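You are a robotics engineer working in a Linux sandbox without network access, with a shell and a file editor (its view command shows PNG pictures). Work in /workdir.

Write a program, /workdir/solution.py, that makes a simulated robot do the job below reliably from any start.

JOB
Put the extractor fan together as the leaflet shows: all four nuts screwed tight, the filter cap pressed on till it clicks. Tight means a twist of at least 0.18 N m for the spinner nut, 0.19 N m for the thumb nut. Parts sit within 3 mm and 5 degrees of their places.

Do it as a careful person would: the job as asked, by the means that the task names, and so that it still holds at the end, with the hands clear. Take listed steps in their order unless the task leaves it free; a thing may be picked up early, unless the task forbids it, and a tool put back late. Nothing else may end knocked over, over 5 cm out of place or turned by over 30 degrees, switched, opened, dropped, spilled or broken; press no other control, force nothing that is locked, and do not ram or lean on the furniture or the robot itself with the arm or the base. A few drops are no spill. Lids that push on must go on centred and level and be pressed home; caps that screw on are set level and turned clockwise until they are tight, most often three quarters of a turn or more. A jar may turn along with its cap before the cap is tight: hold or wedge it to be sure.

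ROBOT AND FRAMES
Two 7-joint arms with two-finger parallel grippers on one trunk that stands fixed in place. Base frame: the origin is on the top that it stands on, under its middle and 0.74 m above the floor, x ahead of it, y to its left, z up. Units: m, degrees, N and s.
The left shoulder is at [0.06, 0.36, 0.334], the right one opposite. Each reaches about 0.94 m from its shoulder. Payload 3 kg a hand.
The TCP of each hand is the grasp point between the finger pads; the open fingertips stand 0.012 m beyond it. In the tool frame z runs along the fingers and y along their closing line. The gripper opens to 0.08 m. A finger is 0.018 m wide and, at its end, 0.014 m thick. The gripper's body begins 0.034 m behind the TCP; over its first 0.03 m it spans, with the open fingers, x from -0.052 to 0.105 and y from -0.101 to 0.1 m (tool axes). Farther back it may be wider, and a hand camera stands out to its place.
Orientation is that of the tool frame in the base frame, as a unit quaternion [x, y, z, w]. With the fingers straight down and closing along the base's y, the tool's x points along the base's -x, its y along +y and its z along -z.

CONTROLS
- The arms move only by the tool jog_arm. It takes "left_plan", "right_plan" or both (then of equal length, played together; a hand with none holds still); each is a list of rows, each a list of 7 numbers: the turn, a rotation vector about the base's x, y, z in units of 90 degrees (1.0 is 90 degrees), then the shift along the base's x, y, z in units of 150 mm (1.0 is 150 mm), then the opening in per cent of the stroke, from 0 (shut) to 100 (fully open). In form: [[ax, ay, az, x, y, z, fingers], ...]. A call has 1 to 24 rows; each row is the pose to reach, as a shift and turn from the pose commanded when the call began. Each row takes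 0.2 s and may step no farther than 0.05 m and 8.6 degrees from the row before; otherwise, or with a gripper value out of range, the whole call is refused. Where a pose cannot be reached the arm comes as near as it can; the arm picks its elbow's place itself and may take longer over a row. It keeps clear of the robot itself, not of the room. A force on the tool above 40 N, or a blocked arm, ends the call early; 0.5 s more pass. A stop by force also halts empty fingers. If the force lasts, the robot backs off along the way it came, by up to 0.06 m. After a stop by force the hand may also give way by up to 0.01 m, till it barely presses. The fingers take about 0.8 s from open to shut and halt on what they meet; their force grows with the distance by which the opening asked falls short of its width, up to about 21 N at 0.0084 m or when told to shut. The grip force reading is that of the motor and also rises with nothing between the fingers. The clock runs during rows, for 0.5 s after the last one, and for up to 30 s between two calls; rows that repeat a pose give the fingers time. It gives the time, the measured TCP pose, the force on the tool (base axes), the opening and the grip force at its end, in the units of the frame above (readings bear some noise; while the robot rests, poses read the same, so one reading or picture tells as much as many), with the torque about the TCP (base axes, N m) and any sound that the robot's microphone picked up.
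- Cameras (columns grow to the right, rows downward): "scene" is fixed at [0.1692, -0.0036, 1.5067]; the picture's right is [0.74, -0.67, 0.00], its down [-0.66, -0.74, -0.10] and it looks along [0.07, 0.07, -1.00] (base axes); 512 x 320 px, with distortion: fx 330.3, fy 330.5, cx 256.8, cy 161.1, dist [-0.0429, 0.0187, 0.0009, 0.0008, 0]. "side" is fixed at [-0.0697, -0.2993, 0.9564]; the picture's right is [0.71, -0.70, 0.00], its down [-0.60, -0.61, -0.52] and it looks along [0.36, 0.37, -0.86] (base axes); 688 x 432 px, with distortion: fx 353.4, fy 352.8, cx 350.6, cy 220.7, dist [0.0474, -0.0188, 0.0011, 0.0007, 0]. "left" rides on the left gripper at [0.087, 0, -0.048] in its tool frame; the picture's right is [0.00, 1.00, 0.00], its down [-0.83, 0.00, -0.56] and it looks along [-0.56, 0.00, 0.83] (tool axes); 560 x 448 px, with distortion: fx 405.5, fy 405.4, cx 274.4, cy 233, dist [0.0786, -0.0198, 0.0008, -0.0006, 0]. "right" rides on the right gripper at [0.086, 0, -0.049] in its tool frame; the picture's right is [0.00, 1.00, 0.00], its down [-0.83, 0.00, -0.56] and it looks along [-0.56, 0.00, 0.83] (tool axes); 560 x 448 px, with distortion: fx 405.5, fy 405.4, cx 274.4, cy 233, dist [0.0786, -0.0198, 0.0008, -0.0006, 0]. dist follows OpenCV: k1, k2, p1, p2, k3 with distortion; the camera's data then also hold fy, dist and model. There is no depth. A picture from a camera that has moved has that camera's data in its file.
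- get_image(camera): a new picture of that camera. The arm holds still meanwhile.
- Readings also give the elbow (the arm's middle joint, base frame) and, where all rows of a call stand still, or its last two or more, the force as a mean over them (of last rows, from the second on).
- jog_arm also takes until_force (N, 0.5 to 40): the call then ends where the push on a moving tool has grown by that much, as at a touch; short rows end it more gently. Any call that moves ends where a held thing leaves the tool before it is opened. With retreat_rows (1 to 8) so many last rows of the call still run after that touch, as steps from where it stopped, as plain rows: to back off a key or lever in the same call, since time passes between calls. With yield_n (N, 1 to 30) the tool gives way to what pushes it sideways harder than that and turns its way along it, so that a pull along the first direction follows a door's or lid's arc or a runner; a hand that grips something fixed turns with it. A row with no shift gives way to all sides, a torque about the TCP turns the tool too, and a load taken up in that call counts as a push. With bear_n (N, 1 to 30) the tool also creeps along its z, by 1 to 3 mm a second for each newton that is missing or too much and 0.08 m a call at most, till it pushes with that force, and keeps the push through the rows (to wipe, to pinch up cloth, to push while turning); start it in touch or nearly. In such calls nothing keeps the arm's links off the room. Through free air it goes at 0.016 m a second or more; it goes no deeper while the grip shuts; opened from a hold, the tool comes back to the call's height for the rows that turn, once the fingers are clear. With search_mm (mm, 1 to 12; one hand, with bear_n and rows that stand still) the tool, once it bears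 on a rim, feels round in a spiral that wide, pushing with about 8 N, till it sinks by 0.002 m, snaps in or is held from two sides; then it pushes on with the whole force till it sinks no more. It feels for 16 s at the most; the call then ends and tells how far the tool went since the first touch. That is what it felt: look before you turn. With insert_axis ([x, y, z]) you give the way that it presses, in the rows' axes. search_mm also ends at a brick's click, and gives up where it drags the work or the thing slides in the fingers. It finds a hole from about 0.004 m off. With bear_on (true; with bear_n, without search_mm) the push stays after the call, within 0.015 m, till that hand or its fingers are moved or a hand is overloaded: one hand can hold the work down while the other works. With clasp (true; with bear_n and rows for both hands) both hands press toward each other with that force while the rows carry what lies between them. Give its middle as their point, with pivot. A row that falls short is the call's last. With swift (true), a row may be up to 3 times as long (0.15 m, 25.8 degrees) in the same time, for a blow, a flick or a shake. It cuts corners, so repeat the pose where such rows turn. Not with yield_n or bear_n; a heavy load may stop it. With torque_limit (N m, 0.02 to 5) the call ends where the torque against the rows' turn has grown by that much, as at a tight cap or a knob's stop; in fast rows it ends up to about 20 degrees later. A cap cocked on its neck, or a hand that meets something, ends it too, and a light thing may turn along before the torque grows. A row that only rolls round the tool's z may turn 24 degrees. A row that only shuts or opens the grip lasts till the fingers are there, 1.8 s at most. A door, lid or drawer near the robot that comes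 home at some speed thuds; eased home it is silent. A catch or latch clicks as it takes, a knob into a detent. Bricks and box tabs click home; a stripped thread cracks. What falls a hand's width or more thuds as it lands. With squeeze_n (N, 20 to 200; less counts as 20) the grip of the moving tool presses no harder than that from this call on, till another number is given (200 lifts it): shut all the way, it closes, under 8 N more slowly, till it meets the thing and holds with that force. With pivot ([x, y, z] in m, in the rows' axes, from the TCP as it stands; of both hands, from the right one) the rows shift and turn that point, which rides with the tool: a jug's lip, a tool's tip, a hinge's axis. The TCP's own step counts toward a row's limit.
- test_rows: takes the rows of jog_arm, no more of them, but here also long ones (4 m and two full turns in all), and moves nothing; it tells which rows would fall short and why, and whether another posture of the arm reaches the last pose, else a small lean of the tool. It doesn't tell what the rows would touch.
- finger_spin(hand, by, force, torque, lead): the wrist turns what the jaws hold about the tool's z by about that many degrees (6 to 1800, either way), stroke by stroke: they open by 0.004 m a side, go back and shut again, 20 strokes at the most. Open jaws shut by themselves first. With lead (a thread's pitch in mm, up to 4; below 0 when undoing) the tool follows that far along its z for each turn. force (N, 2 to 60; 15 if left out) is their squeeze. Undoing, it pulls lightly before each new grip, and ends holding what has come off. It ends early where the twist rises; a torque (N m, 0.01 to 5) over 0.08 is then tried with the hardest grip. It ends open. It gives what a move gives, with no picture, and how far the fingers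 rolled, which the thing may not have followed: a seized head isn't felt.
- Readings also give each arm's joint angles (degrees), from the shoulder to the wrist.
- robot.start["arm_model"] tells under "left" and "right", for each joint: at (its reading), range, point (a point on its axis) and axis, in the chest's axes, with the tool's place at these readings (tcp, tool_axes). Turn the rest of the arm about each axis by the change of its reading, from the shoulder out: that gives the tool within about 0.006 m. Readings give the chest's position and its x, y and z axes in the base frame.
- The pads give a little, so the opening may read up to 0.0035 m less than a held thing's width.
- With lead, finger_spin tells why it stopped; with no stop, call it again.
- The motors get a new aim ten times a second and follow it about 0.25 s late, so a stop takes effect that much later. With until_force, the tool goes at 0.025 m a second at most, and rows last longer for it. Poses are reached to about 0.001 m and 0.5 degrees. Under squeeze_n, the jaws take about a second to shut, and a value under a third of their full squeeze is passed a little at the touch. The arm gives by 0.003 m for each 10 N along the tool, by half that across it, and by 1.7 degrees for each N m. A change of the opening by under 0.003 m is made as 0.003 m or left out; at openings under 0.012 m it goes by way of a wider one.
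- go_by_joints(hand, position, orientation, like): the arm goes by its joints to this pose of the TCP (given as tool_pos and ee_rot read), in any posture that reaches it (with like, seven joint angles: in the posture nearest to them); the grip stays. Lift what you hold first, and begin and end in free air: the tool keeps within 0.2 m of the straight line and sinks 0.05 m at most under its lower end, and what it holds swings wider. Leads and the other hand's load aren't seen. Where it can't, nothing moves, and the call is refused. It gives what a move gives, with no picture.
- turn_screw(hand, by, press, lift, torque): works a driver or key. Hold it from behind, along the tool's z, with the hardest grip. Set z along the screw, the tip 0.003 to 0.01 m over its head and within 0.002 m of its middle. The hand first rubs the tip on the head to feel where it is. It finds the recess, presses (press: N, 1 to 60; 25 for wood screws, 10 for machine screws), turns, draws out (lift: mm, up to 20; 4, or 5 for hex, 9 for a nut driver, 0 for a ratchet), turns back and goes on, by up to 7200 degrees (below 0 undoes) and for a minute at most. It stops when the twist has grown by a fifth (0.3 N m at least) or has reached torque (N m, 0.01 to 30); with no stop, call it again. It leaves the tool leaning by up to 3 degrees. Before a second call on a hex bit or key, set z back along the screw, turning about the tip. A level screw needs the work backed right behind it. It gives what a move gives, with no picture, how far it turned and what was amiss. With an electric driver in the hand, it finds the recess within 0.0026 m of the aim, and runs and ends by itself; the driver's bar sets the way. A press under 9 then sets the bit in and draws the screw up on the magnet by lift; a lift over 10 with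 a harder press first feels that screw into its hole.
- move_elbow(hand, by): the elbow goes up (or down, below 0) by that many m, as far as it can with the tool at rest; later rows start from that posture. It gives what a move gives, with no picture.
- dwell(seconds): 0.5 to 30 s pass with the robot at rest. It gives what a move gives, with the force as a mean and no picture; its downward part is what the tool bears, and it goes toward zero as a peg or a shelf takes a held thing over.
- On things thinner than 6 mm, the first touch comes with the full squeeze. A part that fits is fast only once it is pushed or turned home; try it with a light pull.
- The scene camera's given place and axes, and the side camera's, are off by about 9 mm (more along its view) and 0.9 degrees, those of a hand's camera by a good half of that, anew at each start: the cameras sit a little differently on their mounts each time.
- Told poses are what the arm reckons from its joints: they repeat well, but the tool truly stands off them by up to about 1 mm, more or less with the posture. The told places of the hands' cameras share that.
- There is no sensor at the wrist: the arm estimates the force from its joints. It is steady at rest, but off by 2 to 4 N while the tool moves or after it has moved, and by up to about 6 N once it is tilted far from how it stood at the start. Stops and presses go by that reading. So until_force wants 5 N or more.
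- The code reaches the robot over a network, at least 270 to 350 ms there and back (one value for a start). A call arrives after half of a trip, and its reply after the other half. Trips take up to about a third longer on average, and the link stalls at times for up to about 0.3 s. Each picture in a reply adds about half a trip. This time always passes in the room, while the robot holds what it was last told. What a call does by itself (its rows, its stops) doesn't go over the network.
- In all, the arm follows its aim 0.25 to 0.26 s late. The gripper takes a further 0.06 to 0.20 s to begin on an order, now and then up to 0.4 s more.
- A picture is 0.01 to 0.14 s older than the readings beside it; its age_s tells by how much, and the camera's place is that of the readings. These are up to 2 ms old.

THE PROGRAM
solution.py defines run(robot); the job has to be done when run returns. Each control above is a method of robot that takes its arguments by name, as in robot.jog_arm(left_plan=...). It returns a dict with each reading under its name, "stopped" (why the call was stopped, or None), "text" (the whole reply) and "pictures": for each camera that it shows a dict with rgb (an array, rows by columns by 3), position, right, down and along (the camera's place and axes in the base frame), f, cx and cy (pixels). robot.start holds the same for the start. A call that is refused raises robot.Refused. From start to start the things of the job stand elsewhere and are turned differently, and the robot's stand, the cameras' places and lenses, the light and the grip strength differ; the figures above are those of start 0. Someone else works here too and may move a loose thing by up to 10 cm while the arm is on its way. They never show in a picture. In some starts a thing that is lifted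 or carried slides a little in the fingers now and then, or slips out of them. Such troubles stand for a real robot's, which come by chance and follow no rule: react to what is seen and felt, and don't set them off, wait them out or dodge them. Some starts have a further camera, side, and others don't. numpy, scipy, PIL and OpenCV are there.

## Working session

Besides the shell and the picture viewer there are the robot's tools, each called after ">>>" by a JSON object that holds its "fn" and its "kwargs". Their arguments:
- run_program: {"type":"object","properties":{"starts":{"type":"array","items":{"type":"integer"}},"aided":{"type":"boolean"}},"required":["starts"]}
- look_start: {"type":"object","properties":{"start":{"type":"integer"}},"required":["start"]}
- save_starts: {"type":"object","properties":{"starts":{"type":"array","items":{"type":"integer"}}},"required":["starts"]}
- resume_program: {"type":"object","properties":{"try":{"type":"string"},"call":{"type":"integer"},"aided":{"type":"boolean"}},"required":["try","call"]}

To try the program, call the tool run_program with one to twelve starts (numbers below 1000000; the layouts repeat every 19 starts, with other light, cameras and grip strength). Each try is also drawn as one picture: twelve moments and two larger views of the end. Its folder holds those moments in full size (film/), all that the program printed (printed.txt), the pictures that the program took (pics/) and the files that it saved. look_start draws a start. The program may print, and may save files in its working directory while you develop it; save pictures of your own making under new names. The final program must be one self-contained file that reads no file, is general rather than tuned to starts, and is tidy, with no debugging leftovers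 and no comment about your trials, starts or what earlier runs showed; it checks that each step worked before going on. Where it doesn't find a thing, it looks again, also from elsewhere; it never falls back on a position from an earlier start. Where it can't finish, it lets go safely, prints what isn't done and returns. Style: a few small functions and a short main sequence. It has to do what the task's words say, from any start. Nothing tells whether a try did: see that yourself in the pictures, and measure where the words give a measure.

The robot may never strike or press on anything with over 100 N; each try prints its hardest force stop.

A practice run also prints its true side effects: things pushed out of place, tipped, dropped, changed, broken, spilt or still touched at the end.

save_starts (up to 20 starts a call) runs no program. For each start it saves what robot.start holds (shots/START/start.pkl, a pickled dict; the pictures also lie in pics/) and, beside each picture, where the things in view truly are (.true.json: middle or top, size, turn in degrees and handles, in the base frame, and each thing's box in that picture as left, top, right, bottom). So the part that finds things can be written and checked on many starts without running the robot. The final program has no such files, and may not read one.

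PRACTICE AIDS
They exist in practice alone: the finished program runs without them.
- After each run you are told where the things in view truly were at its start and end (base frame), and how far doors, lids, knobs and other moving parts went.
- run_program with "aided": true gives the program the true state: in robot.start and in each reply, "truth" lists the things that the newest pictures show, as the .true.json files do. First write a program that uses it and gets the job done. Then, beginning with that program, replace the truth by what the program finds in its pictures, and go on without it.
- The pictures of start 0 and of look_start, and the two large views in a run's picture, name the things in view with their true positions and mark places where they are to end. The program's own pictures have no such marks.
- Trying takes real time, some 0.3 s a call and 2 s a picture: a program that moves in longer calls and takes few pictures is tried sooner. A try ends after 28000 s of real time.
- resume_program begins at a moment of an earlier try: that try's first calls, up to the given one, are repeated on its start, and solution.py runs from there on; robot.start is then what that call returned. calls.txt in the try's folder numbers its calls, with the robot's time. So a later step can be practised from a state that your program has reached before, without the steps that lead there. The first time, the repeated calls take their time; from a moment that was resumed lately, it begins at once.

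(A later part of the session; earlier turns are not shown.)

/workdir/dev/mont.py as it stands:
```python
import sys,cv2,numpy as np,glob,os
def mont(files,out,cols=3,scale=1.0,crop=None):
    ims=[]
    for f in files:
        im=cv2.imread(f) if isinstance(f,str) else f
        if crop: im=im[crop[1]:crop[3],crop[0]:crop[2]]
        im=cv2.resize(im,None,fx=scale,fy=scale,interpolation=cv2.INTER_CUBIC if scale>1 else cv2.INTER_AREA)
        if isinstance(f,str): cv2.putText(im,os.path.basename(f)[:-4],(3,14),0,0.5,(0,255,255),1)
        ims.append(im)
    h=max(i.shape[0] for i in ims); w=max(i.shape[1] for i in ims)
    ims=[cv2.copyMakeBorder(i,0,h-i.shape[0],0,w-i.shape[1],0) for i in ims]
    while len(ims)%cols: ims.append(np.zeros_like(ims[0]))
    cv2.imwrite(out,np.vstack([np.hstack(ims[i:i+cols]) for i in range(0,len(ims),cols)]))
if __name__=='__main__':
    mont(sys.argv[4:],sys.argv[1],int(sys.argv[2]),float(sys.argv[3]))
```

```bash
cd /workdir; cat src/f_job.py; cat dev/log.py dev/build.sh dev/L.sh dev/sum.sh
```

```text
# ---------------------------------------------------------------- the job

# Where each arm looks at the table from, as (distance, bearing, height, roll, pitch); it waits at the last.
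LOOKOUTS = {"left": [(.48, 15, .42, 0, 25), (.50, -22, .42, 0, 25), (.38, -35, .45, 0, 34), (.38, 20, .45, 65, 15),
                     (.34, 22, .48, 0, 34)],
            "right": [(.42, 55, .45, 0, 34), (.52, 42, .42, 0, 25), (.48, 15, .42, 0, 25), (.36, -5, .48, 0, 34)]}


class Job:
    """What is known of the table, and the moves that are made on it."""

    def __init__(self, robot):
        self.robot = robot
        self.arms = [Arm(robot, side) for side in LOOKOUTS]
        self.wanted = [name for name, kind in KINDS.items() for _ in range(kind.count) if name != "housing"]
        self.fan, self.loose, self.room, self.bench = None, [], None, None

    def things(self, but=None):
        """All parts that stand on the table."""
        away = [but] + [arm.held for arm in self.arms]
        return [thing for thing in [self.fan, *self.loose] if thing not in away]

    def next_seat(self):
        return self.fan.seat_for(self.wanted[0], self.wanted.count(self.wanted[0]))

    # ---- looking

    def look_round(self):
        """Pictures of the whole table from both hands."""
        views = []
        for arm in self.arms:
            arm.asked, own = 0.08, []
            for lookout in LOOKOUTS[arm.side]:
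                arm.go(arm.at(*lookout))
                own.append(arm.look())
            arm.camera.wood = np.median([np.percentile(view.tint[:320], 35) for view in own])
            views += own
        return views

    def calibrate_cameras(self, views):
        """Turns each hand round over some small parts to learn how its camera sits."""
        marks = identify(views, [name for name in self.wanted if "nut" in name or name in ("impeller", "sleeve")])
        in_sight = sum(np.exp(-((distance_to(mark.xy) - 0.06) / 0.04) ** 2) for mark in marks)
        shared = np.all([arm.zone(0.34, 0.60) for arm in self.arms], axis=0) & (TABLE[..., 0] < 0.43)
        spot = TABLE.reshape(-1, 2)[np.argmax(in_sight * shared + shared)]
        for arm in self.arms:
            radius, azimuth, *_ = arm.bearings(np.r_[spot, 0, 0, 0])
            own = [view for view in views if view.camera is arm.camera]
            arm.go(arm.at(radius, azimuth, 0.25, arm.mid_roll - 135, 0))
            for roll in range(-135, 136, 54):
                arm.go(arm.at(radius, azimuth, 0.135, arm.mid_roll + roll, 0))
                arm.straighten()
                own.append(arm.look())
            self.park(arm)
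            calibrate(arm.camera, own, marks)

    def survey(self):
        """Finds the fan, the parts that are still to go on it and all that is in the way."""
        views = self.look_round()
        if not self.room:
            self.calibrate_cameras(views)
        housings = identify(views, ["housing"])
        if not housings:
            raise Mishap("the housing is not in sight")
        self.fan = self.fan or housings[0]
        self.fan.pose[:2] = housings[0].xy
        stand(self.fan, views)
        self.loose = identify(views, self.wanted, [self.fan])
        self.room = Room(views, self.things())

    def inspect(self, arm):
        """How far above its seat the hand's camera shows the next part on its pin; None if it is not there."""
        view, seat, whole = arm.look(), self.next_seat(), deepcopy(self.fan)
        whole.take_in(seat)
        locate(whole, view, [], [], seat.at_studs)
        self.fan.pose = whole.pose
        return rise_of(self.next_seat(), self.fan, view)

    # ---- moving

    def park(self, arm):
        waiting = arm.at(*LOOKOUTS[arm.side][-1])
        if np.linalg.norm(arm.pose[:3] - waiting[:3]) > 0.02:
            above = raised(arm.pose, max(0.30 - arm.pose[2], 0))
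            by_the_wall = self.room and above[1] > self.room.wall - 0.2
            arm.go(above, arm.swung(above, 20 if by_the_wall else 0), waiting)
            arm.straighten()

    def make_way(self, arm):
        for other in self.arms:
            if other is not arm:
                self.park(other)

    def travel(self, arm, goal):
        """Moves the hand up, across and down to the goal, over all that is in the way and clear of the wall."""
        self.make_way(arm)
        heights = self.room.heights(self.things(), 0.008)
        for swing in (0, 20, 40):
            stops = [arm.pose, arm.swung(arm.pose, swing), arm.swung(goal, swing), goal]
            points = np.array([arm.outline(raised(pose, -pose[2])) for pose in arm.path(stops, step=0.01, turn=4)])
            if points[..., 1].max() < self.room.wall - 0.005:
                level = 0.025 - headroom(points, heights).min()
                stops = [raised(stop, max(level - stop[2], 0)) for stop in stops]
                return arm.go(*(stops if swing else stops[::3]), goal, step=0.025 if arm.held else 0.04)
        raise Mishap("the wall is in the way")

    def plan(self, thing, arms, pitches=(0, 15, 25, 35, 45, -15), headings=range(0, 360, 10)):
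        """The best arm and pose in which a hand stands at the thing's grip, clear of all else; None if there is none."""
        maps = [self.room.heights(self.things(), margin, thing) for margin in (0.006, 0.016, 0.03)]
        hand, options = hand_points(opening_for(thing)), []
        for arm, pitch, heading in product(arms, pitches, headings):
            pose = np.r_[thing.xy, thing.pose[2] + thing.kind.grip + 0.003 * (pitch != 0), heading, pitch]
            radius, _, _, roll, _ = arm.bearings(pose)
            wrist = radius + 0.207 * np.sin(np.radians(pitch)) * np.cos(np.radians(roll))
            points = pose[:3] + attitude(pose).apply(hand)
            near = [np.mean(headroom(points, heights) < 0.0015) for heights in maps]
            if (near[0] == 0 and points[:, 1].max() < self.room.wall - 0.015 and 0.29 < wrist < 0.79
                    and abs(roll - arm.mid_roll) < 130 and (pitch <= 0 or abs(roll) < 55)):
                strain = pitch / 15 + 5 * (pitch < 0) + abs(roll - arm.mid_roll) / 300 + 8 * max(abs(wrist - 0.53) - 0.17, 0)
                options.append((10 * sum(near) + strain + 0.2 * (arm.pose[2] > 0.4), arm, pose))
        options.sort(key=lambda option: option[0])
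        for _, arm, pose in options[:4] + options[4::3]:
            self.make_way(arm)
            if arm.reaches([raised(pose, 0.1), pose]):
                return arm, pose
        return None

    # ---- handling loose parts

    def approach(self, thing):
        """Brings an open hand just over the thing and measures its place; follows it if it has been moved."""
        for _ in range(4):
            arm, pose = need(self.plan(thing, self.arms), f"no hand gets at the {thing.name}")
            arm.asked, others = opening_for(thing), self.things(but=thing)
            self.travel(arm, raised(pose, 0.10))
            for lower in (0.04, 0.02):
                need(locate(thing, arm.look(), others, others), f"the {thing.name} is not where it was")
                if np.linalg.norm(thing.xy - pose[:2]) > 0.008:
                    break
                pose[:2] = thing.xy
                arm.go(raised(pose, lower))
            else:
                return arm, pose
        raise Mishap(f"the {thing.name} does not keep its place")

    def take(self, thing):
        """Grips the thing and lifts it a little; gives the arm that holds it."""
        arm, pose = self.approach(thing)
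        arm.lower(pose)
        need(arm.pose[2] < pose[2] + 0.003, f"the fingers met something above the {thing.name}")
        arm.grip(0)
        if not -0.005 < arm.opening - thing.kind.width < 0.003:
            arm.grip(opening_for(thing))
            raise Mishap(f"the fingers did not close on the {thing.name}")
        arm.hold(thing)
        arm.go(raised(pose, 0.025), step=0.01)
        return arm

    def put_down(self, arm, spots=None):
        """Stands the held thing on the first of these spots that the hand gets at, or on any free one."""
        for spot in spots or self.free_spots(arm):
            there = Thing(arm.held.name, spot)
            if way := self.plan(there, [arm], pitches=[round(arm.pose[4] / 5) * 5]):
                pose = arm.aim(there, way[1])
                self.travel(arm, raised(pose, 0.02))
                arm.lower(raised(pose, -0.002))
                if arm.pose[2] < pose[2] + 0.007:
                    arm.held.pose[[0, 1, 5]] = arm.carried(arm.pose).pose[[0, 1, 5]]
                    return arm.let_go(arm.held)
        raise Mishap(f"there is no room to put the {arm.held.name} down")

    def free_spots(self, arm):
        """Places for the held thing where an upright hand can take it again, away from the fan, the best first."""
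        radius = arm.held.radius
        space = self.room.space(self.things()) - radius
        good = (space > 0.015) & (distance_to(self.bench) > self.fan.radius + max(radius + 0.025, 0.07))
        good &= arm.zone(0.33 - arm.pose[4] / 300, 0.72) & np.any([one.zone(0.33, 0.72) for one in self.arms], axis=0)
        cost = distance_to(arm.pose[:2]) - 5 * np.minimum(space, 0.06) - 4 * np.minimum(self.room.space([]), 0.13)
        return TABLE[good][np.argsort(cost[good])][::200][:20]

    def set_up(self, _again):
        """Clears a place that both hands reach all round, and stands the housing there."""
        good = np.all([arm.zone(0.41, 0.66) for arm in self.arms], axis=0)
        good &= (self.room.space([]) > 0.13) & (self.room.heights([], 0.2) < 0.115)
        need(good.any(), "there is no room to work in")
        near = [distance_to(part.xy) - self.fan.radius - max(part.radius + 0.015, 0.06) for part in self.loose]
        cost = np.sum(np.less(near, 0.004), axis=0) - ndimage.distance_transform_edt(good) / 100
        self.bench = TABLE[good][np.argmin(cost[good])].astype(float)
        for part, gap in zip(self.loose, near):
            if gap[cells_of(self.bench)] < 0:
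                self.put_down(self.take(part))
        if np.linalg.norm(self.fan.xy - self.bench) > 0.01:
            self.put_down(self.take(self.fan), [self.bench])

    # ---- putting parts on the fan

    def fetch(self, name):
        """Takes a loose part of that name in an upright hand, and gives that arm."""
        parts = sorted(self.loose, key=lambda part: np.linalg.norm(part.xy - self.fan.xy))
        part = next((part for part in parts if part.name == name and self.plan(part, self.arms)), None)
        for _ in range(3):
            arm = self.take(need(part, f"no {name} is in sight and in reach"))
            if abs(arm.pose[4]) < 5:
                return arm
            self.put_down(arm)
        raise Mishap(f"no upright hand gets at the {name}")

    def over_seat(self, arm):
        """Brings the hand over the next seat and measures the fan from there; gives the hand's pose."""
        for _ in range(4):
            seat = self.next_seat()
            keyed = seat.keyed and arm.held
            headings = np.degrees(seat.pose[5]) - arm.twist + [0, 120, 240] if keyed else range(0, 360, 10)
            _, pose = need(self.plan(seat, [arm], [0], headings), f"the hand does not get at the {seat.name}'s place")
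            self.travel(arm, raised(pose, seat.travel + 0.035))
            blockers = [arm.carried(arm.pose)] if arm.held else []
            need(locate(self.fan, arm.look(), [], blockers, seat.at_studs), "the fan is not where it was")
            if np.linalg.norm(self.next_seat().xy - pose[:2]) < 0.008:
                return pose
        raise Mishap("the fan does not keep its place")

    def slip_on(self, arm):
        """Lowers the held part over its pin till it rests, feeling for the pin if it stands on the tip."""
        pose, seat = self.over_seat(arm), self.next_seat()
        pose, rise = arm.aim(seat, pose), THREAD * ("nut" in seat.name)
        arm.go(raised(pose, seat.travel + 0.008))
        allowed = 0.0025
        for _ in range(3):
            need(arm.lower(raised(pose, rise - 0.006)), f"the {seat.name} found nothing to rest on")
            if arm.pose[2] < pose[2] + rise + allowed:
                self.loose.remove(arm.held)
                return arm.let_go(seat)
            arm.bear(7, search_mm=4)
            pose[:2], allowed = arm.pose[:2], min((seat.travel - rise) * 0.6, 0.008)
        raise Mishap(f"the {seat.name} does not go on")

    def screw(self, arm, rise):
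        """Turns the nut back a little, in case it is tight already, then down till the torque is reached."""
        seat = self.next_seat()
        radius, azimuth, *_ = arm.bearings(np.r_[seat.xy, 0, 0, 0])
        pose = arm.at(radius, azimuth, seat.pose[2] + np.clip(rise, 0, THREAD) + seat.kind.grip - 0.001, arm.mid_roll, 0)
        arm.asked = opening_for(seat)
        arm.go(raised(pose, 0.04), raised(pose, 0.015))
        arm.lower(pose)
        arm.grip(0)
        arm.go(arm.pose + [0, 0, 0, 40, 0])
        tight = any("rose to the torque" in arm.spin(degrees) for degrees in (1700, 800, 300))
        arm.let_go(seat)
        need(tight, f"the {seat.name} does not get tight")

    def press(self, arm):
        """Presses on the middle of the cap with the shut fingers."""
        seat = self.next_seat()
        pose = np.r_[seat.xy, seat.pose[2] + 0.022, arm.pose[3], 0]
        arm.grip(0)
        arm.go(raised(pose, 0.025))
        arm.lower(pose)
        arm.bear(28)
        arm.go(raised(pose, 0.015))
        arm.let_go(seat)
        need(any(one.heard_click for one in self.arms), "the cap does not click")

    def fit(self, again):
        """Puts the next part in its place on the fan and makes it fast. An earlier attempt may have got part way."""
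        name, rise = self.wanted[0], None
        if again:
            arm = min(self.arms, key=lambda one: abs(np.linalg.norm(one.base - self.next_seat().xy) - 0.5))
            self.over_seat(arm)
            rise = self.inspect(arm)
        if rise is None:
            arm = self.fetch(name)
            self.slip_on(arm)
            rise = self.inspect(arm)
        if rise is not None and "nut" in name:
            self.screw(arm, rise)
            rise = self.inspect(arm)
        if rise is not None and name == "cap":
            self.press(arm)
            rise = self.inspect(arm)
        need(rise is not None and rise < 0.003, f"the {name} is not seen in its place")
        self.fan.take_in(self.next_seat())
        self.wanted.pop(0)

    def free_hands(self):
        """Puts down whatever a hand holds, and parks the arms."""
        for arm in self.arms:
            if arm.held:
                arm.go(raised(arm.pose, 0.05))
                self.put_down(arm)
        for arm in self.arms:
            self.park(arm)


def attempt(job, step):
    """Does the step; after a mishap it frees the hands, looks at the table afresh and tries again."""
    for count in range(6):
        try:
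            if count or not job.room:
                job.free_hands()
                job.survey()
            return step(count > 0)
        except (Mishap, job.robot.Refused) as trouble:
            print("Mishap:", trouble)
    raise Mishap("too many mishaps in one step")


def run(robot):
    job = Job(robot)
    try:
        attempt(job, job.set_up)
        while job.wanted:
            attempt(job, job.fit)
        print("The fan is put together.")
    except Mishap:
        print("Giving up. Not done:", ", ".join(job.wanted))
    with suppress(Mishap, robot.Refused):
        job.free_hands()


# ======== development logging
import json as _json, time as _time, traceback as _tb, pickle as _pk
np.set_printoptions(precision=4, suppress=True, linewidth=200)
_N={'fan housing':'housing','impeller':'impeller','rubber sleeve':'sleeve','fan grille':'grille','grease filter':'filter','spinner nut':'spinner nut','thumb nut':'thumb nut','filter cap':'cap'}
_S={'t':0,'truth':[],'n':0,'job':None}
_LOG=open('log.txt','w')
def _log(*a): print(f"{_S['n']:4d} {_S['t']:6.1f}",*a,file=_LOG,flush=True)
def _true(thing):
    c=[t for t in _S['truth'] if _N.get(t['name'])==thing.name]
    if not c: return ' (no truth)'
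    t=min(c,key=lambda t:np.linalg.norm(np.array(t['centre'])-thing.pose[:3])); p=np.array(t['centre'],float); a=np.radians(t['yaw']+90)
    if thing.name=='grille': p[:2]-=polar(0.0095,a)
    return f" err {((thing.xy-p[:2])*1000).round(1)} dz {(p[2]-t['size'][2]/2-thing.pose[2])*1000:.1f} tilt {t['tilt']}"+(f" yaw {(np.degrees(thing.pose[5]-a)+60)%120-60:.1f}" if thing.keyed else '')
class _Spy:
    def __init__(s,r): s.r=r; s.start=r.start; s.Refused=r.Refused
    def __getattr__(s,k):
        def f(**kw):
            _S['n']+=1
            rep=getattr(s.r,k)(**kw); _S['t']=rep.get('t',_S['t'])
            if k=='get_image': _S['truth']=rep.get('truth',[])
            elif k=='test_rows':
                if 'every row is in reach' not in rep['text']: _log('   test:',rep['text'][:200].replace('\n',' '))
            else:
                side=kw.get('hand') or ('left' if 'left_plan' in kw else 'right')
                ex=[l.split('; the commanded')[0][:120] for l in rep['text'].split('\n') if not l.startswith(('left','right','chest','t:','stops so','hardest','head pan'))]
                o={a:b for a,b in kw.items() if 'plan' not in a and a not in ('hand','position','orientation','like')}
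                _log('  ' if ex or o else '  .',side[0],k[:4],o or '',np.array(rep[side+'_tool_pos']),'w',rep[side+'_opening'],'F',rep[side+'_ft_force'],'q',np.round(rep[side+'_joint angles']).astype(int),ex or '')
            return rep
        return f
def _wrap(cls,name,after):
    old=getattr(cls,name)
    def new(self,*a,**k):
        r=old(self,*a,**k); after(self,r,*a,**k); return r
    setattr(cls,name,new)
_views=[]
def _look(s,v):
    v.n=_S['n']; _S['v']=v; j=_S['job']
    _views.append(dict(n=v.n,side=s.side,opening=s.opening,pose=s.pose,error=s.camera.error,wood=s.camera.wood,tcp=s.camera.tcp,tool=s.camera.tool.as_quat(),truth=_S['truth'],held=s.held and (s.held.name,s.carried(s.pose).pose),fan=j.fan and j.fan.pose.copy(),wanted=list(j.wanted),bench=j.bench,loose=[(t.name,t.pose.copy()) for t in j.loose]))
    _pk.dump(_views,open('views.pkl','wb'))
    if s.held: _log('HELD',s.held.name,_true(s.carried(s.pose)))
_wrap(Arm,'look',_look)
_wrap(Job,'__init__',lambda s,r,robot:_S.update(job=s))
_locate=locate
def locate(t,view,others,bl,turning=True):
    r=_locate(t,view,others,bl,turning); _log('LOC',t.name,t.pose[[0,1,5]],f'sup {support(t,[view],bl):.2f} n {len(view.match(t,1.5,bl)[0])}',_true(t)); return r
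_wrap(Job,'plan',lambda s,r,t,*a,**k:_log('PLAN',t.name,r and (r[0].side,r[0].bearings(r[1]).round(3))))
_wrap(Job,'survey',lambda s,r:_log('SURVEY',[(t.name,t.xy.round(3).tolist()) for t in s.things()],'wall',s.room.wall,[a.camera.error for a in s.arms]))
_wrap(Job,'set_up',lambda s,r,again:_log('SETUP',s.bench))
_wrap(Job,'fit',lambda s,r,again:_log('DONE',len(s.wanted),'left'))
_wrap(Job,'inspect',lambda s,r,arm:_log('INSPECT',s.wanted[0],r and round(r*1000,1),round(support(Thing(s.wanted[0],s.next_seat().pose+[0,0,r or 0,0,0,0]),[_S['v']],[s.fan]),2),_true(s.next_seat())))
_wrap(Mishap,'__init__',lambda s,r,*a:_log('MISHAP',*a))
_run=run
def run(robot):
    t0=_time.time()
    try: _run(_Spy(robot))
    except Exception:
        _log(_tb.format_exc()); print(_tb.format_exc()[-100:])
    _log('END real',round(_time.time()-t0),'cpu',round(_time.process_time()))
#!/bin/bash
cd /workdir; cat src/*.py > solution.py; [ "$1" = final ] || cat dev/log.py >> solution.py; python3 -c "import ast;ast.parse(open('solution.py').read())"; wc -l solution.py
#!/bin/bash
awk -v a=$2 -v b=$3 '$1>=a && $1<=b' /workdir/runs/$1/log.txt | sed 's/  */ /g; s/the force on the tool changed by as much as was asked/touch/; s/stopped in row//; s/jog_ //' | { [ "$5" = q ] && cat || sed 's/q \[[^]]*\]//'; } | cut -c1-${4:-200}; echo
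#!/bin/bash
# one line per run: time, parts done, mishaps
for d in /workdir/runs/$1_*; do echo "$(basename $d) done $(grep -c ' DONE' $d/log.txt) search $(grep -c search_mm $d/log.txt) $(grep END $d/log.txt | cut -c5-)"; grep MISHAP $d/log.txt | cut -c1-110 | sed 's/MISHAP//' | uniq -f2 | head -${2:-6}; grep -E '^[A-Za-z.<]*Error' $d/log.txt; done
```

```bash
cd /workdir; ls runs | tail -15; bash dev/sum.sh 021 10; grep -n "def stroke" -A28 src_v19/*.py | cut -c1-170; grep -n "def screw" -A28 src_v19/*.py | cut -c1-170
```

```text
019_start48
019_start49
020_start46
021_start46
021_start49
021_start50
021_start51
021_start52
021_start53
021_start54
021_start55
021_start56
021_start57
021_start59
021_start60
021_start46 done 1 search 0   651.0 END real 1063 cpu 168
 115  239.9  the spinner nut is not where it was
 315  644.8  too many mishaps in one step
021_start49 done 11 search 5  1581.0 END real 3308 cpu 286
 245  634.7  the fan is not where it was
021_start50 done 8 search 0  1562.1 END real 2610 cpu 248
  58  155.8  the spinner nut is not where it was
 158  511.8  the spinner nut does not get tight
 330 1151.0  the thumb nut does not get tight
 364 1240.2  no thumb nut is in sight and in reach
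 481 1553.4  too many mishaps in one step
021_start51 done 11 search 4  1763.3 END real 3300 cpu 251
 129  422.5  the spinner nut does not get tight
 244  664.4  the grille is not where it was
 319 1053.2  the thumb nut does not get tight
021_start52 done 11 search 2  1716.7 END real 3310 cpu 217
  65  165.7  the thumb nut slipped out of the fingers
 314 1074.4  the thumb nut does not get tight
 425 1501.5  the left arm did not get through: stopped in row 9 (left hand): the held thing left the too
 426 1502.8  the filter slipped out of the fingers
 465 1587.6  the fan is not where it was
021_start53 done 11 search 6  1480.7 END real 3072 cpu 162
  59  151.7  the filter is not where it was
 202  557.6  the left arm did not get through: None
021_start54 done 2 search 0   877.8 END real 1384 cpu 218
 120  256.6  the spinner nut is not where it was
 186  536.6  the left arm did not get through: None
 210  600.4  the sleeve is not seen in its place
 303  870.2  too many mishaps in one step
021_start55 done 11 search 4  1540.1 END real 3220 cpu 132
 258  822.4  the thumb nut does not get tight
021_start56 done 11 search 5  1517.8 END real 2849 cpu 144
  73  180.4  the impeller is not where it was
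 184  548.8  the spinner nut does not get tight
021_start57 done 11 search 2  1539.9 END real 3169 cpu 183
 172  485.0  no sleeve is in sight and in reach
 197  553.8  the sleeve is not seen in its place
 334 1146.7  the thumb nut does not get tight
021_start59 done 11 search 3  1409.7 END real 2752 cpu 113
 304 1202.1  the thumb nut does not get tight
021_start60 done 11 search 2  1654.3 END real 3271 cpu 195
  83  201.6  the housing slipped out of the fingers
 320 1086.6  the thumb nut does not get tight
 368 1204.5  the thumb nut slipped out of the fingers
 458 1553.2  the cap slipped out of the fingers
src_v19/e_arm.py:123:    def stroke(self, opening, degrees, rise=0.0):
src_v19/e_arm.py-124-        """Sets the fingers, then turns the hand about its upright axis."""
src_v19/e_arm.py-125-        self.asked = opening
src_v19/e_arm.py-126-        self.jog(np.linspace(0, [0, 0, degrees / 90, 0, 0, rise / 0.15], int(abs(degrees) / 23.5) + 2))
src_v19/e_arm.py-127-
src_v19/e_arm.py-128-    def look(self):
src_v19/e_arm.py-129-        return View(self.camera, self.robot.get_image(camera=self.side)["pictures"][self.side], self.opening)
src_v19/e_arm.py-130-
src_v19/e_arm.py-131-    def hold(self, thing):
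src_v19/e_arm.py-132-        """Notes how the thing lies in the hand."""
src_v19/e_arm.py-133-        self.held = thing
src_v19/e_arm.py-134-        self.offset = self.rotation.inv().apply(thing.pose[:3] - self.pose[:3])
src_v19/e_arm.py-135-        self.twist = np.degrees(thing.pose[5]) - self.pose[3]
src_v19/e_arm.py-136-
src_v19/e_arm.py-137-    def carried(self, pose):
src_v19/e_arm.py-138-        """The held thing as it stands with the hand in this pose."""
src_v19/e_arm.py-139-        foot = pose[:3] + attitude(pose).apply(self.offset)
src_v19/e_arm.py-140-        return Thing(self.held.name, [*foot, 0, 0, np.radians(pose[3] + self.twist)])
src_v19/e_arm.py-141-
src_v19/e_arm.py-142-    def aim(self, thing, pose):
src_v19/e_arm.py-143-        """The pose, turned about like the given one, in which the held thing stands where this one does."""
src_v19/e_arm.py-144-        pose = pose.copy()
src_v19/e_arm.py-145-        if thing.keyed and thing.pose[2] > 0:
src_v19/e_arm.py-146-            pose[3] += (np.degrees(thing.pose[5]) - self.twist - pose[3] + 60) % 120 - 60
src_v19/e_arm.py-147-        pose[:3] = thing.pose[:3] - attitude(pose).apply(self.offset)
src_v19/e_arm.py-148-        return pose
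src_v19/e_arm.py-149-
src_v19/e_arm.py-150-    def outline(self, pose):
src_v19/e_arm.py-151-        """Points on the outside of the hand and of what it holds."""
src_v19/f_job.py:292:    def screw(self, arm, seat, rise):
src_v19/f_job.py-293-        """Runs the nut down in long strokes and tightens it by the torque."""
src_v19/f_job.py-294-        radius, azimuth, *_ = arm.bearings(np.r_[seat.xy, 0, 0, 0])
src_v19/f_job.py-295-        rise, loose, advance = np.clip(rise, 0, THREAD), seat.kind.width + 0.011, LEAD * 276 / 360
src_v19/f_job.py-296-        pose = arm.at(radius, azimuth, seat.pose[2] + rise + seat.kind.grip - 0.001, arm.mid_roll + 138, 0)
src_v19/f_job.py-297-        arm.go(raised(pose, 0.04))
src_v19/f_job.py-298-        arm.straighten()
src_v19/f_job.py-299-        arm.settle(pose)
src_v19/f_job.py-300-        for _ in range(min(round((rise - 0.0008) / advance), 7)):
src_v19/f_job.py-301-            arm.stroke(0, -276, -advance)
src_v19/f_job.py-302-            arm.stroke(loose, 276)
src_v19/f_job.py-303-        arm.stroke(loose, -130)
src_v19/f_job.py-304-        arm.stroke(0, 45)
src_v19/f_job.py-305-        for _ in range(3):
src_v19/f_job.py-306-            arm.read(self.robot.finger_spin(hand=arm.side, by=400, lead=1000 * LEAD, torque=TORQUE))
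src_v19/f_job.py-307-            if tight := "rose to the torque" in (arm.reply["stopped"] or ""):
src_v19/f_job.py-308-                break
src_v19/f_job.py-309-        arm.held = seat
src_v19/f_job.py-310-        self.let_go(arm)
src_v19/f_job.py-311-        if not tight:
src_v19/f_job.py-312-            raise Mishap(f"the {seat.name} does not get tight")
src_v19/f_job.py-313-
src_v19/f_job.py-314-    def fit(self, name, place, again):
src_v19/f_job.py-315-        """Puts one part in its place on the fan and makes it fast. An earlier attempt may have got part way."""
src_v19/f_job.py-316-        rise = None
src_v19/f_job.py-317-        if again:
src_v19/f_job.py-318-            arm = min(self.arms, key=lambda one: abs(np.linalg.norm(one.base - self.fan.seat_for(name, place).xy) - 0.5))
src_v19/f_job.py-319-            arm.asked = 0.08
src_v19/f_job.py-320-            self.over_seat(arm, name, place)
```

```bash
cd /workdir; cat dev/off.py; cat dev/t19.py
```

```text
import sys,json,glob,os,pickle
sys.path.insert(0,'/workdir/dev')
for f in sorted(glob.glob('/workdir/src/*.py')): exec(compile(open(f).read(),f,'exec'))
from mont import mont
from lay import things as _th
np.set_printoptions(precision=4,suppress=True,linewidth=170)
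NAME={'fan housing':'housing','impeller':'impeller','rubber sleeve':'sleeve','fan grille':'grille','grease filter':'filter','spinner nut':'spinner nut','thumb nut':'thumb nut','filter cap':'cap'}
def true_things(start):
    os.chdir('/workdir'); out=[]
    for t in _th(start%19):
        if t['name'] in NAME:
            n=NAME[t['name']]; c=np.array(t['centre'][:2]); a=np.radians(t['yaw']+90)
            if n=='grille': c=c-polar(0.0095,a)
            out.append(Thing(n,[*c,0,0,0,a]))
    return out
class Cam:
    def __init__(s):
        A=Rotation.from_matrix(np.array([[0,1,0],[-.829,0,-.559],[-.559,0,.829]]).T); s.tool=A.inv(); s.tcp=A.inv().apply([-0.087,0,0.048]); s.error=np.zeros(6); s.wood=-0.55
def load(f,cam,opening=0.08):
    j=json.load(open(f[:-4]+'.json')); j['rgb']=cv2.imread(f)[...,::-1].copy(); j['position']=np.array(j['position']); v=View(cam,j,opening); v.name=f; return v
def views_of(d,cams=None):
    cams=cams or {'left':Cam(),'right':Cam()}
    return [load(f,cams[f[:-4].split('_')[-1]]) for f in sorted(glob.glob(d+'/pics/*.png')) if '/000_' not in f and f[:-4].split('_')[-1] in cams],cams
def draw(v,things,s=1,blockers=(),crop=None):
    im=cv2.resize(np.ascontiguousarray(v.shot['rgb'][...,::-1]),None,fx=s,fy=s,interpolation=cv2.INTER_CUBIC)
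    for t in things:
        l,n,o,w=v.match(t,1.5,blockers)
        if len(l):
            for u,k,oo in zip(v.project(t.to_base(l)),w,o): cv2.circle(im,tuple(int(q) for q in np.round(((u+.5)*s-.5)*16)),10 if s<3 else 20,(0,255,0) if k>.3 and abs(oo)<1 else (0,0,255),-1,cv2.LINE_AA,4)
    if crop:
        t=things[0]; u=v.project(t.to_base([0,0,t.edged[0][5]*.7]))*s; h=crop*s//2
        im=cv2.getRectSubPix(im,(2*h,2*h),(float(round(u[0]))+.5,float(round(u[1]))+.5))
    return im
class logged:
    "views of a logged run by call number, loaded on demand"
    def __init__(s,d):
        F=[f for f in sorted(glob.glob(d+'/pics/*.png'),key=lambda f:int(os.path.basename(f).split('_')[0])) if '/000_' not in f]
        E=pickle.load(open(d+'/views.pkl','rb')); s.E={e['n']:(e,f) for e,f in zip(E,F[-len(E):])}; s.cams={}
        for e in E:
            c=Cam(); c.error,c.wood,c.tcp,c.tool=e['error'],e['wood'],e['tcp'],Rotation.from_quat(e['tool']); s.cams[e['side']]=c
    def keys(s): return list(s.E)
    def __getitem__(s,n):
        e,f=s.E[n]; v=load(f,s.cams[e['side']],e['opening']); v.e=e; return v
def true_fan(v):
    "the fan as the truth has it, with the parts that are seated; and the parts that are on it but not seated"
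    T=v.e['truth']; h=[t for t in T if t['name']=='fan housing'][0]; a=np.radians(h['yaw']+90)
    fan=Thing('housing',[*h['centre'][:2],0,0,0,a]); on=[]
    for t in T:
        n=NAME.get(t['name'])
        if n and n!='housing':
            for k in range(KINDS[n].count):
                s=fan.seat_for(n,k); dz=t['foot_top_z'][0]-s.pose[2]
                if np.linalg.norm(s.xy-t['centre'][:2])<(0.012 if n=='grille' else 0.005) and -0.002<dz<0.008: on.append((n,k,dz))
    return fan,on
def fan_of(v,skip=None):
    fan,on=true_fan(v)
    for n,k,dz in on:
        if (n,k)!=skip and dz<0.002: fan.take_in(fan.seat_for(n,k))
    return fan
def held_of(v): return [Thing(*v.e['held'])] if v.e['held'] else []
exec(open('/workdir/dev/off.py').read())
import time,re,collections
rng=np.random.default_rng(0); out=collections.defaultdict(list)
for s in sys.argv[1:]:
    V=logged(f'runs/{s}'); L=open(f'runs/{s}/log.txt').read()
    for n,name in re.findall(r'^ *(\d+) +[\d.]+ INSPECT ([a-z ]+?) (?:None|[-\d])',L,re.M):
        v=V[int(n)]; true,on=true_fan(v)
        k=int(np.argmin([np.linalg.norm(true.seat_for(name,k).xy-v.tcp[:2]) for k in range(3)])) if KINDS[name].count==3 else 0
        fan=fan_of(v,(name,k)); dz=[d for a,b,d in on if (a,b)==(name,k)]
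        fan.pose+=[*rng.normal(0,.0005,2),0,0,0,0]
        locate(fan,v,[],[fan.seat_for(name,k)])
        r=rise_of(fan.seat_for(name,k),fan,v)
        out[name,bool(dz)].append(f"{rise_of.score:.2f}"+(f"/{(r-dz[0])*1000:.1f}" if dz and r is not None else '')+('' if abs(fan.pose[5]-true.pose[5])<.02 else f'YAW{s}:{n}'))
for k in sorted(out): print(k,' '.join(sorted(out[k])))
```

```bash
cd /workdir; for s in 49 53 55 59; do echo == $s; grep -E " fing " runs/021_start$s/log.txt | sed 's/  */ /g; s/q \[[^]]*\]//; s/{.by.: //; s/, .lead.: 1.0, .torque.: 0.22}//' | cut -c1-260; done | head -60
```

```text
== 49
 143 357.9 r fing 1700 [ 0.3307 -0.0019 0.081 ] w 0.0418 F [-0.5, 1.1, -1.4]  ['fingers rolled: 1130.0', 'strokes: 7']
 144 419.3 r fing 800 [ 0.3296 -0.0026 0.079 ] w 0.0418 F [-0.6, -0.3, -1.3]  ['fingers rolled: 800.0', 'strokes: 6']
 145 446.4 r fing 300 [ 0.3292 -0.0032 0.0777] w 0.0418 F [-0.5, 1.7, -1.4]  ['fingers rolled: 232.0', 'strokes: 4', 'stopped: the twist at the wrist rose to the torque asked for']
 320 968.2 l fing 1700 [ 0.3521 -0.0889 0.088 ] w 0.0389 F [0.3, 0.9, 1.4]  ['fingers rolled: 1120.0', 'strokes: 7']
 321 1028.0 l fing 800 [ 0.3505 -0.0889 0.0868] w 0.0389 F [0.0, 0.5, 0.5]  ['fingers rolled: 800.0', 'strokes: 6']
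 322 1054.5 l fing 300 [ 0.3496 -0.0894 0.0871] w 0.0389 F [0.1, -0.8, 0.5]  ['fingers rolled: 233.0', 'strokes: 4', 'stopped: the twist at the wrist rose to the torque asked for']
 351 1171.4 l fing 1700 [0.2377 0.0173 0.0877] w 0.0389 F [-0.1, 0.3, 0.3]  ['fingers rolled: 1090.0', 'strokes: 7']
 352 1230.8 l fing 800 [0.2361 0.0226 0.0851] w 0.0389 F [0.5, 0.5, -1.4]  ['fingers rolled: 800.0', 'strokes: 6']
 353 1257.5 l fing 300 [0.2357 0.0254 0.0848] w 0.0389 F [0.7, -0.2, 1.4]  ['fingers rolled: 255.0', 'strokes: 4', 'stopped: the twist at the wrist rose to the torque asked for']
 382 1376.8 l fing 1700 [0.3774 0.0669 0.0867] w 0.0389 F [-0.7, -1.3, -1.0]  ['fingers rolled: 1120.0', 'strokes: 7']
 383 1436.3 l fing 800 [0.3763 0.068 0.0846] w 0.0389 F [0.4, -0.8, -1.0]  ['fingers rolled: 800.0', 'strokes: 6']
 384 1462.4 l fing 300 [0.3764 0.0699 0.0846] w 0.0389 F [-1.0, -0.4, -1.7]  ['fingers rolled: 232.0', 'strokes: 4', 'stopped: the twist at the wrist rose to the torque asked for']
== 53
 171 421.6 r fing 1700 [ 0.3914 -0.113 0.08 ] w 0.0418 F [1.7, -1.5, -1.4]  ['fingers rolled: 1130.0', 'strokes: 7']
 172 483.6 r fing 800 [ 0.3912 -0.1139 0.0762] w 0.0418 F [2.0, -0.3, -1.6]  ['fingers rolled: 800.0', 'strokes: 6']
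 173 510.4 r fing 300 [ 0.3908 -0.1141 0.0755] w 0.0418 F [1.4, 1.5, -2.4]  ['fingers rolled: 232.0', 'strokes: 4', 'stopped: the twist at the wrist rose to the torque asked for']
 332 889.0 l fing 1700 [ 0.4768 -0.1172 0.0863] w 0.0389 F [-1.4, 0.4, 0.9]  ['fingers rolled: 1110.0', 'strokes: 7']
 333 948.8 l fing 800 [ 0.4763 -0.1161 0.0844] w 0.0389 F [-1.9, -1.3, -1.5]  ['fingers rolled: 800.0', 'strokes: 6']
 334 984.9 l fing 300 [ 0.4772 -0.1156 0.0838] w 0.0389 F [-2.1, -0.4, 0.8]  ['fingers rolled: 292.0', 'strokes: 5', 'stopped: the twist at the wrist rose to the torque asked for']
 361 1084.2 l fing 1700 [ 0.3383 -0.1837 0.089 ] w 0.0403 F [-1.6, 1.0, 0.3]  ['fingers rolled: 1120.0', 'strokes: 7']
 362 1144.7 l fing 800 [ 0.3355 -0.1819 0.0889] w 0.04 F [-2.2, 0.0, 0.8]  ['fingers rolled: 800.0', 'strokes: 6']
 363 1170.4 l fing 300 [ 0.3352 -0.1816 0.0883] w 0.0389 F [-2.7, -0.1, 2.0]  ['fingers rolled: 232.0', 'strokes: 4', 'stopped: the twist at the wrist rose to the torque asked for']
 390 1276.6 l fing 1700 [ 0.3453 -0.0271 0.0896] w 0.0389 F [-1.5, 0.2, 1.3]  ['fingers rolled: 1120.0', 'strokes: 7']
 391 1337.4 l fing 800 [ 0.3428 -0.0221 0.0888] w 0.0389 F [-1.7, 1.9, -0.6]  ['fingers rolled: 800.0', 'strokes: 6']
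 392 1371.2 l fing 300 [ 0.344 -0.02 0.0886] w 0.0389 F [-1.2, 0.1, 0.2]  ['fingers rolled: 232.0', 'strokes: 5', 'stopped: the twist at the wrist rose to the torque asked for']
== 55
 139 367.4 r fing 1700 [0.2999 0.003 0.0798] w 0.0416 F [0.4, -0.3, -1.5]  ['fingers rolled: 1130.0', 'strokes: 7']
 140 428.8 r fing 800 [0.3001 0.0019 0.0765] w 0.0416 F [-0.4, -0.2, -1.2]  ['fingers rolled: 800.0', 'strokes: 6']
 141 455.8 r fing 300 [0.2987 0.0018 0.0755] w 0.0416 F [1.0, -0.5, -2.0]  ['fingers rolled: 232.0', 'strokes: 4', 'stopped: the twist at the wrist rose to the torque asked for']
 253 726.1 r fing 1700 [ 0.3028 -0.0873 0.0853] w 0.0398 F [1.1, 1.3, -2.4]  ['fingers rolled: 1080.0', 'strokes: 7']
 254 773.9 r fing 800 [ 0.3021 -0.0877 0.0834] w 0.0247 F [-0.2, -1.7, -1.7]  ['stopped: the force on the tool passed its limit at 40 N (the readings are from after the stop)', 'fingers rolled: 594.0', 'strokes: 5']
 255 817.8 r fing 300 [ 0.3007 -0.0875 0.0835] w 0.0387 F [-0.5, -1.4, -1.5]  ['fingers rolled: 300.0', 'strokes: 7']
 288 948.5 l fing 1700 [ 0.2998 -0.0876 0.0883] w 0.0387 F [-0.4, -1.8, 0.3]  ['fingers rolled: 392.0', 'strokes: 8', 'stopped: the twist at the wrist rose to the torque asked for']
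 315 1053.0 l fing 1700 [0.222 0.0439 0.0888] w 0.039 F [-0.9, -0.6, -0.3]  ['fingers rolled: 1080.0', 'strokes: 7']
 316 1113.5 l fing 800 [0.2216 0.0441 0.087 ] w 0.039 F [-0.7, -0.2, 0.4]  ['fingers rolled: 800.0', 'strokes: 6']
 317 1141.5 l fing 300 [0.2216 0.044 0.0864] w 0.0387 F [-0.4, -0.3, 0.6]  ['fingers rolled: 300.0', 'strokes: 4']
 349 1238.8 r fing 1700 [0.222 0.0458 0.0854] w 0.0387 F [1.6, -0.3, -2.3]  ['fingers rolled: 89.0', 'strokes: 4', 'stopped: the twist at the wrist rose to the torque asked for']
 379 1353.5 r fing 1700 [0.3753 0.0452 0.0871] w 0.0398 F [0.4, -1.1, -2.2]  ['fingers rolled: 1120.0', 'strokes: 7']
 380 1414.0 r fing 800 [0.3749 0.045 0.085 ] w 0.039 F [1.3, -0.5, -1.0]  ['fingers rolled: 800.0', 'strokes: 6']
 381 1441.0 r fing 300 [0.3757 0.0442 0.0841] w 0.039 F [0.7, -1.0, -2.3]  ['fingers rolled: 232.0', 'strokes: 4', 'stopped: the twist at the wrist rose to the torque asked for']
== 59
 111 311.9 r fing 1700 [ 0.3671 -0.025 0.0791] w 0.0424 F [-1.1, 1.4, -0.1]  ['fingers rolled: 1130.0', 'strokes: 7']
 112 374.7 r fing 800 [ 0.3651 -0.0256 0.0763] w 0.0424 F [-0.4, 0.8, -0.4]  ['fingers rolled: 800.0', 'strokes: 6']
 113 403.0 r fing 300 [ 0.3656 -0.0264 0.0754] w 0.0429 F [0.8, 0.7, 0.3]  ['fingers rolled: 233.0', 'strokes: 4', 'stopped: the twist at the wrist rose to the torque asked for']
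 239 690.4 l fing 1700 [ 0.4515 -0.013 0.088 ] w 0.039 F [-1.2, -1.9, 0.2]  ['fingers rolled: 1120.0', 'strokes: 7']
 240 752.4 l fing 800 [ 0.4515 -0.012 0.0853] w 0.039 F [-1.2, -0.6, -0.1]  ['fingers rolled: 800.0', 'strokes: 6']
 241 787.8 l fing 300 [ 0.4528 -0.0111 0.0847] w 0.0387 F [0.0, -0.6, -0.3]  ['fingers rolled: 232.0', 'strokes: 5', 'stopped: the twist at the wrist rose to the torque asked for']
 270 902.6 l fing 1700 [ 0.3292 -0.1063 0.088 ] w 0.0393 F [0.4, -0.4, -0.5]  ['fingers rolled: 1120.0', 'strokes: 7']
 271 964.5 l fing 800 [ 0.3261 -0.106 0.0852] w 0.0398 F [-0.2, -0.9, -0.6]  ['fingers rolled: 800.0', 'strokes: 6']
 272 1003.7 l fing 300 [ 0.3244 -0.1056 0.0844] w 0.039 F [-1.3, -0.7, 0.2]  ['fingers rolled: 288.0', 'strokes: 6', 'stopped: the twist at the wrist rose to the torque asked for']
 299 1112.6 l fing 1700 [0.3089 0.0458 0.088 ] w 0.0395 F [-1.2, -1.6, -1.1]  ['fingers rolled: 1080.0', 'strokes: 7']
 300 1174.8 l fing 800 [0.3063 0.0485 0.0862] w 0.0398 F [-0.1, -0.6, -0.2]  ['fingers rolled: 800.0', 'strokes: 6']
 301 1194.8 l fing 300 [0.3082 0.0515 0.0859] w 0.039 F [-1.0, -1.4, -0.8]  ['fingers rolled: 300.0', 'strokes: 3']
 333 1290.2 r fing 1700 [0.3083 0.0525 0.0866] w 0.039 F [1.7, 1.2, -0.7]  ['fingers rolled: 42.0', 'strokes: 2', 'stopped: the twist at the wrist rose to the torque asked for']
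```

```bash
cd /workdir; ls runs/021_start59; cat runs/021_start59/printed.txt | head; head -c 1500 runs/021_start59/calls.txt; ls runs/021_start59/film; ls runs/
```

```text
calls.txt
film
film.png
log.txt
pics
printed.txt
solution.py
views.pkl
Mishap: the thumb nut does not get tight
The fan is put together.
1 2.7 s jog_arm
2 6.8 s jog_arm
3 8.8 s jog_arm
4 9.2 s get_image
5 12.0 s jog_arm
6 12.3 s get_image
7 14.4 s jog_arm
8 14.8 s get_image
9 19.0 s jog_arm
10 19.4 s get_image
11 22.2 s jog_arm
12 22.6 s get_image
13 26.1 s jog_arm
14 26.4 s get_image
15 28.2 s jog_arm
16 28.6 s get_image
17 31.9 s jog_arm
18 32.2 s get_image
19 34.5 s jog_arm
20 34.8 s get_image
21 45.4 s jog_arm
22 47.7 s jog_arm
23 49.2 s jog_arm
24 50.6 s go_by_joints
25 50.9 s get_image
26 53.4 s jog_arm
27 53.8 s get_image
28 56.2 s jog_arm
29 56.6 s get_image
30 59.0 s jog_arm
31 59.4 s get_image
32 61.9 s jog_arm
33 62.2 s get_image
34 64.7 s jog_arm
35 65.1 s get_image
36 69.7 s jog_arm
37 71.8 s go_by_joints
38 92.9 s jog_arm
39 94.5 s jog_arm
40 94.8 s get_image
41 97.4 s jog_arm
42 97.8 s get_image
43 100.4 s jog_arm
44 102.5 s go_by_joints
45 102.9 s get_image
46 105.4 s jog_arm
47 105.8 s get_image
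48 108.2 s jog_arm
49 108.6 s get_image
50 111.1 s jog_arm
51 113.0 s go_by_joints
52 113.4 s get_image
53 120.0 s jog_arm
54 124.0 s jog_arm
55 154.4 s test_rows
56 160.2 s jog_arm
57 162.1 s jog_arm
58 162.4 s get_image
59 164.7 s jog_arm
60 165.0 s get_image
61 166.9 s jog_arm
62 168.9 s jog_arm
63 170.4 s jog_arm
64 171.9 s jog_arm
65 172.3 s test_rows
66 177.0 s jog_arm
67 179.5 s jog_arm
68 180.8 s jog_arm
69 182.0 s jog_arm
70 182.4 s test_rows
71 182.9 s test_rows
72 187.0 s jog_arm
73 187.3 s get_image
74 188.8 s jog_arm
75 189.2 s get_image
76 190.5 s jog_arm
77 192.5 s jog_arm
78 194.5 s jog00_0s.png
01_26s.png
02_62s.png
03_106s.png
04_165s.png
05_212s.png
06_403s.png
07_500s.png
08_620s.png
09_835s.png
10_1175s.png
11_1410s.png
002_start0
003_start0
004_start0
005_start0
006_start0
007_start0
008_start0
009_start0
010_start0
011_start0
012_start0
012_start11
012_start2
012_start3
012_start7
012_start8
013_start0
014_start0
015_start0
016_start19
016_start21
016_start22
016_start23
016_start24
016_start25
016_start26
016_start27
016_start28
017_start38
017_start40
017_start41
018_start40
019_start42
019_start43
019_start44
019_start45
019_start46
019_start47
019_start48
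019_start49
020_start46
021_start46
021_start49
021_start50
021_start51
021_start52
021_start53
021_start54
021_start55
021_start56
021_start57
021_start59
021_start60
```

```bash
cd /workdir; bash dev/L.sh 021_start46 100 125 220; bash dev/L.sh 021_start55 246 258 260 q
```

```text
 100 223.8 LOC housing [ 0.3897 -0.1005 -0.4291] sup 0.49 n 881 err [-1.3 -0.5] dz 0.5 tilt 0 yaw 0.4
 100 223.8 INSPECT impeller -0.2 0.37 err [-0.3 -1.5] dz -0.0 tilt 0
 100 223.8 DONE 10 left
 101 223.8 test: right hand would fall short: row 4, 5, 6 (row 4: the arm would meet the other arm; short by 0.027 m and 3.0 degrees; no clear posture reaches the last pose from here; it does with the tool turned by [
 102 223.8 test: right hand would fall short: row 4, 5, 6 (row 4: the arm would meet the other arm; short by 0.027 m and 4.0 degrees; no clear posture reaches the last pose from here; it does with the tool turned by [
 103 223.8 test: right hand would fall short: row 4, 5, 6 (row 4: the arm would meet the other arm; short by 0.027 m and 3.0 degrees; no clear posture reaches the last pose from here; it does with the tool turned by [
 104 223.8 test: right hand would fall short: row 4, 5, 6 (row 4: the arm would meet the other arm; short by 0.027 m and 4.0 degrees; no clear posture reaches the last pose from here; it does with the tool turned by [
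 105 231.1 . r [ 0.418 -0.392 0.4794] w 0.0581 F [-2.3, -0.4, 1.4]  
 106 231.1 PLAN spinner nut ('left', array([ 0.146, -33.478, 0.021, -6.522, 45. ]))
 107 231.1 test: right hand would fall short: row 8, 9, 10 (row 8: the arm would meet the other arm; short by 0.03 m and 5.0 degrees; no clear posture reaches the last pose from here; it does with the tool turned by [
 108 231.1 test: right hand would fall short: row 8, 9, 10 (row 8: the arm would meet the other arm; short by 0.031 m and 5.0 degrees; no clear posture reaches the last pose from here; it does with the tool turned by 
 109 231.1 test: right hand would fall short: row 8, 9, 10 (row 8: the arm would meet the other arm; short by 0.03 m and 4.0 degrees; no clear posture reaches the last pose from here; it does with the tool turned by [
 110 231.1 test: right hand would fall short: row 8, 9, 10 (row 8: the arm would meet the other arm; short by 0.031 m and 5.0 degrees; no clear posture reaches the last pose from here; it does with the tool turned by 
 111 231.1 PLAN spinner nut ('left', array([ 0.146, -33.478, 0.021, -6.522, 45. ]))
 112 238.1 . l [0.1815 0.2793 0.1209] w 0.0451 F [0.5, 1.2, -0.1]  
 113 238.1 LOC spinner nut [0.181 0.2793 0. ] sup 0.42 n 131 err [-0. -0.7] dz 0.0 tilt 0
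 114 239.9 . l [0.1811 0.2799 0.0615] w 0.0451 F [0.1, 2.5, 0.5]  
 115 239.9 LOC spinner nut [0.1812 0.2793 0. ] sup 0.27 n 186 err [ 0.2 -0.7] dz 0.0 tilt 0
 115 239.9 MISHAP the spinner nut is not where it was
 116 246.1 . l [0.3746 0.4881 0.4795] w 0.0451 F [0.8, -0.2, -1.1]  
 117 248.0 . l [0.5243 0.4827 0.4199] w 0.0799 F [-0.1, 0.1, -0.3]  
 119 251.2 . l [0.5227 0.1727 0.4202] w 0.0799 F [0.1, 1.4, -0.8]  
 121 253.6 . l [0.3714 0.1428 0.4496] w 0.0799 F [0.9, 0.8, -0.8]  
 123 258.2 . l [0.4173 0.4893 0.4504] w 0.0799 F [-0.5, -1.2, -1.9]  
 125 261.4 . l [0.3759 0.4875 0.4799] w 0.0799 F [1.2, 1.4, -0.2]  

 246 651.2 . r [ 0.3015 -0.0851 0.0916] w 0.0432 F [0.3, 0.2, 0.5] q [ 29 2 19 162 -4 16 -49] 
 247 652.6 . r [ 0.3012 -0.085 0.162 ] w 0.0432 F [1.5, 0.6, -2.3] q [ 31 -13 20 162 8 30 -57] 
 248 652.6 LOC housing [0.3008 0.0043 4.7378] sup 0.54 n 2247 err [0.8 2.3] dz 0.5 tilt 0 yaw 0.5
 248 652.6 INSPECT thumb nut 4.1 0.44 err [1. 2.3] dz 6.0 tilt 0
 249 656.0 . r [ 0.3031 -0.0838 0.1045] w 0.0432 F [0.2, 0.3, -1.0] q [ 28 0 21 162 0 18 -48] 
 250 657.9 r {'until_force': 8} [ 0.3028 -0.0839 0.0903] w 0.0432 F [-0.1, 0.1, -0.8] q [ 27 3 20 162 -4 15 -45] 
 251 659.9 . r [ 0.3022 -0.0842 0.0901] w 0.025 F [-2.4, -0.7, -0.3] q [ 27 3 20 162 -4 15 -45] 
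 252 662.7 . r [ 0.3033 -0.0838 0.0918] w 0.0252 F [1.1, -1.1, -2.3] q [ 24 3 24 162 -4 16 -84] 
 253 726.1 r fing {'by': 1700, 'lead': 1.0, 'torque': 0.22} [ 0.3028 -0.0873 0.0853] w 0.0398 F [1.1, 1.3, -2.4] q [ 34 4 13 162 -5 14 97] ['fingers rolled: 1080.0', 'strokes: 7']
 254 773.9 r fing {'by': 800, 'lead': 1.0, 'torque': 0.22} [ 0.3021 -0.0877 0.0834] w 0.0247 F [-0.2, -1.7, -1.7] q [ 20 4 26 162 -10 14 -20] ['stopped: the force on the tool passed its limit at 40 N (the readings are from after the stop)', 'fingers rolled: 59
 255 817.8 r fing {'by': 300, 'lead': 1.0, 'torque': 0.22} [ 0.3007 -0.0875 0.0835] w 0.0387 F [-0.5, -1.4, -1.5] q [ 14 5 31 162 -14 15 -72] ['fingers rolled: 300.0', 'strokes: 7']
 256 819.0 . r [ 0.3007 -0.0875 0.0834] w 0.0429 F [-0.5, -1.4, -1.5] q [ 14 5 31 162 -15 15 -72] 
 257 820.3 . r [ 0.3007 -0.0872 0.1537] w 0.0429 F [0.4, 0.0, -2.3] q [ 17 -13 35 162 13 29 -91] 
 258 822.4 . r go_b [ 0.3008 -0.0873 0.1537] w 0.0429 F [0.0, -0.2, -1.1] q [ 50 -11 -2 163 -3 28 -80] 
 258 822.4 MISHAP the thumb nut does not get tight
```

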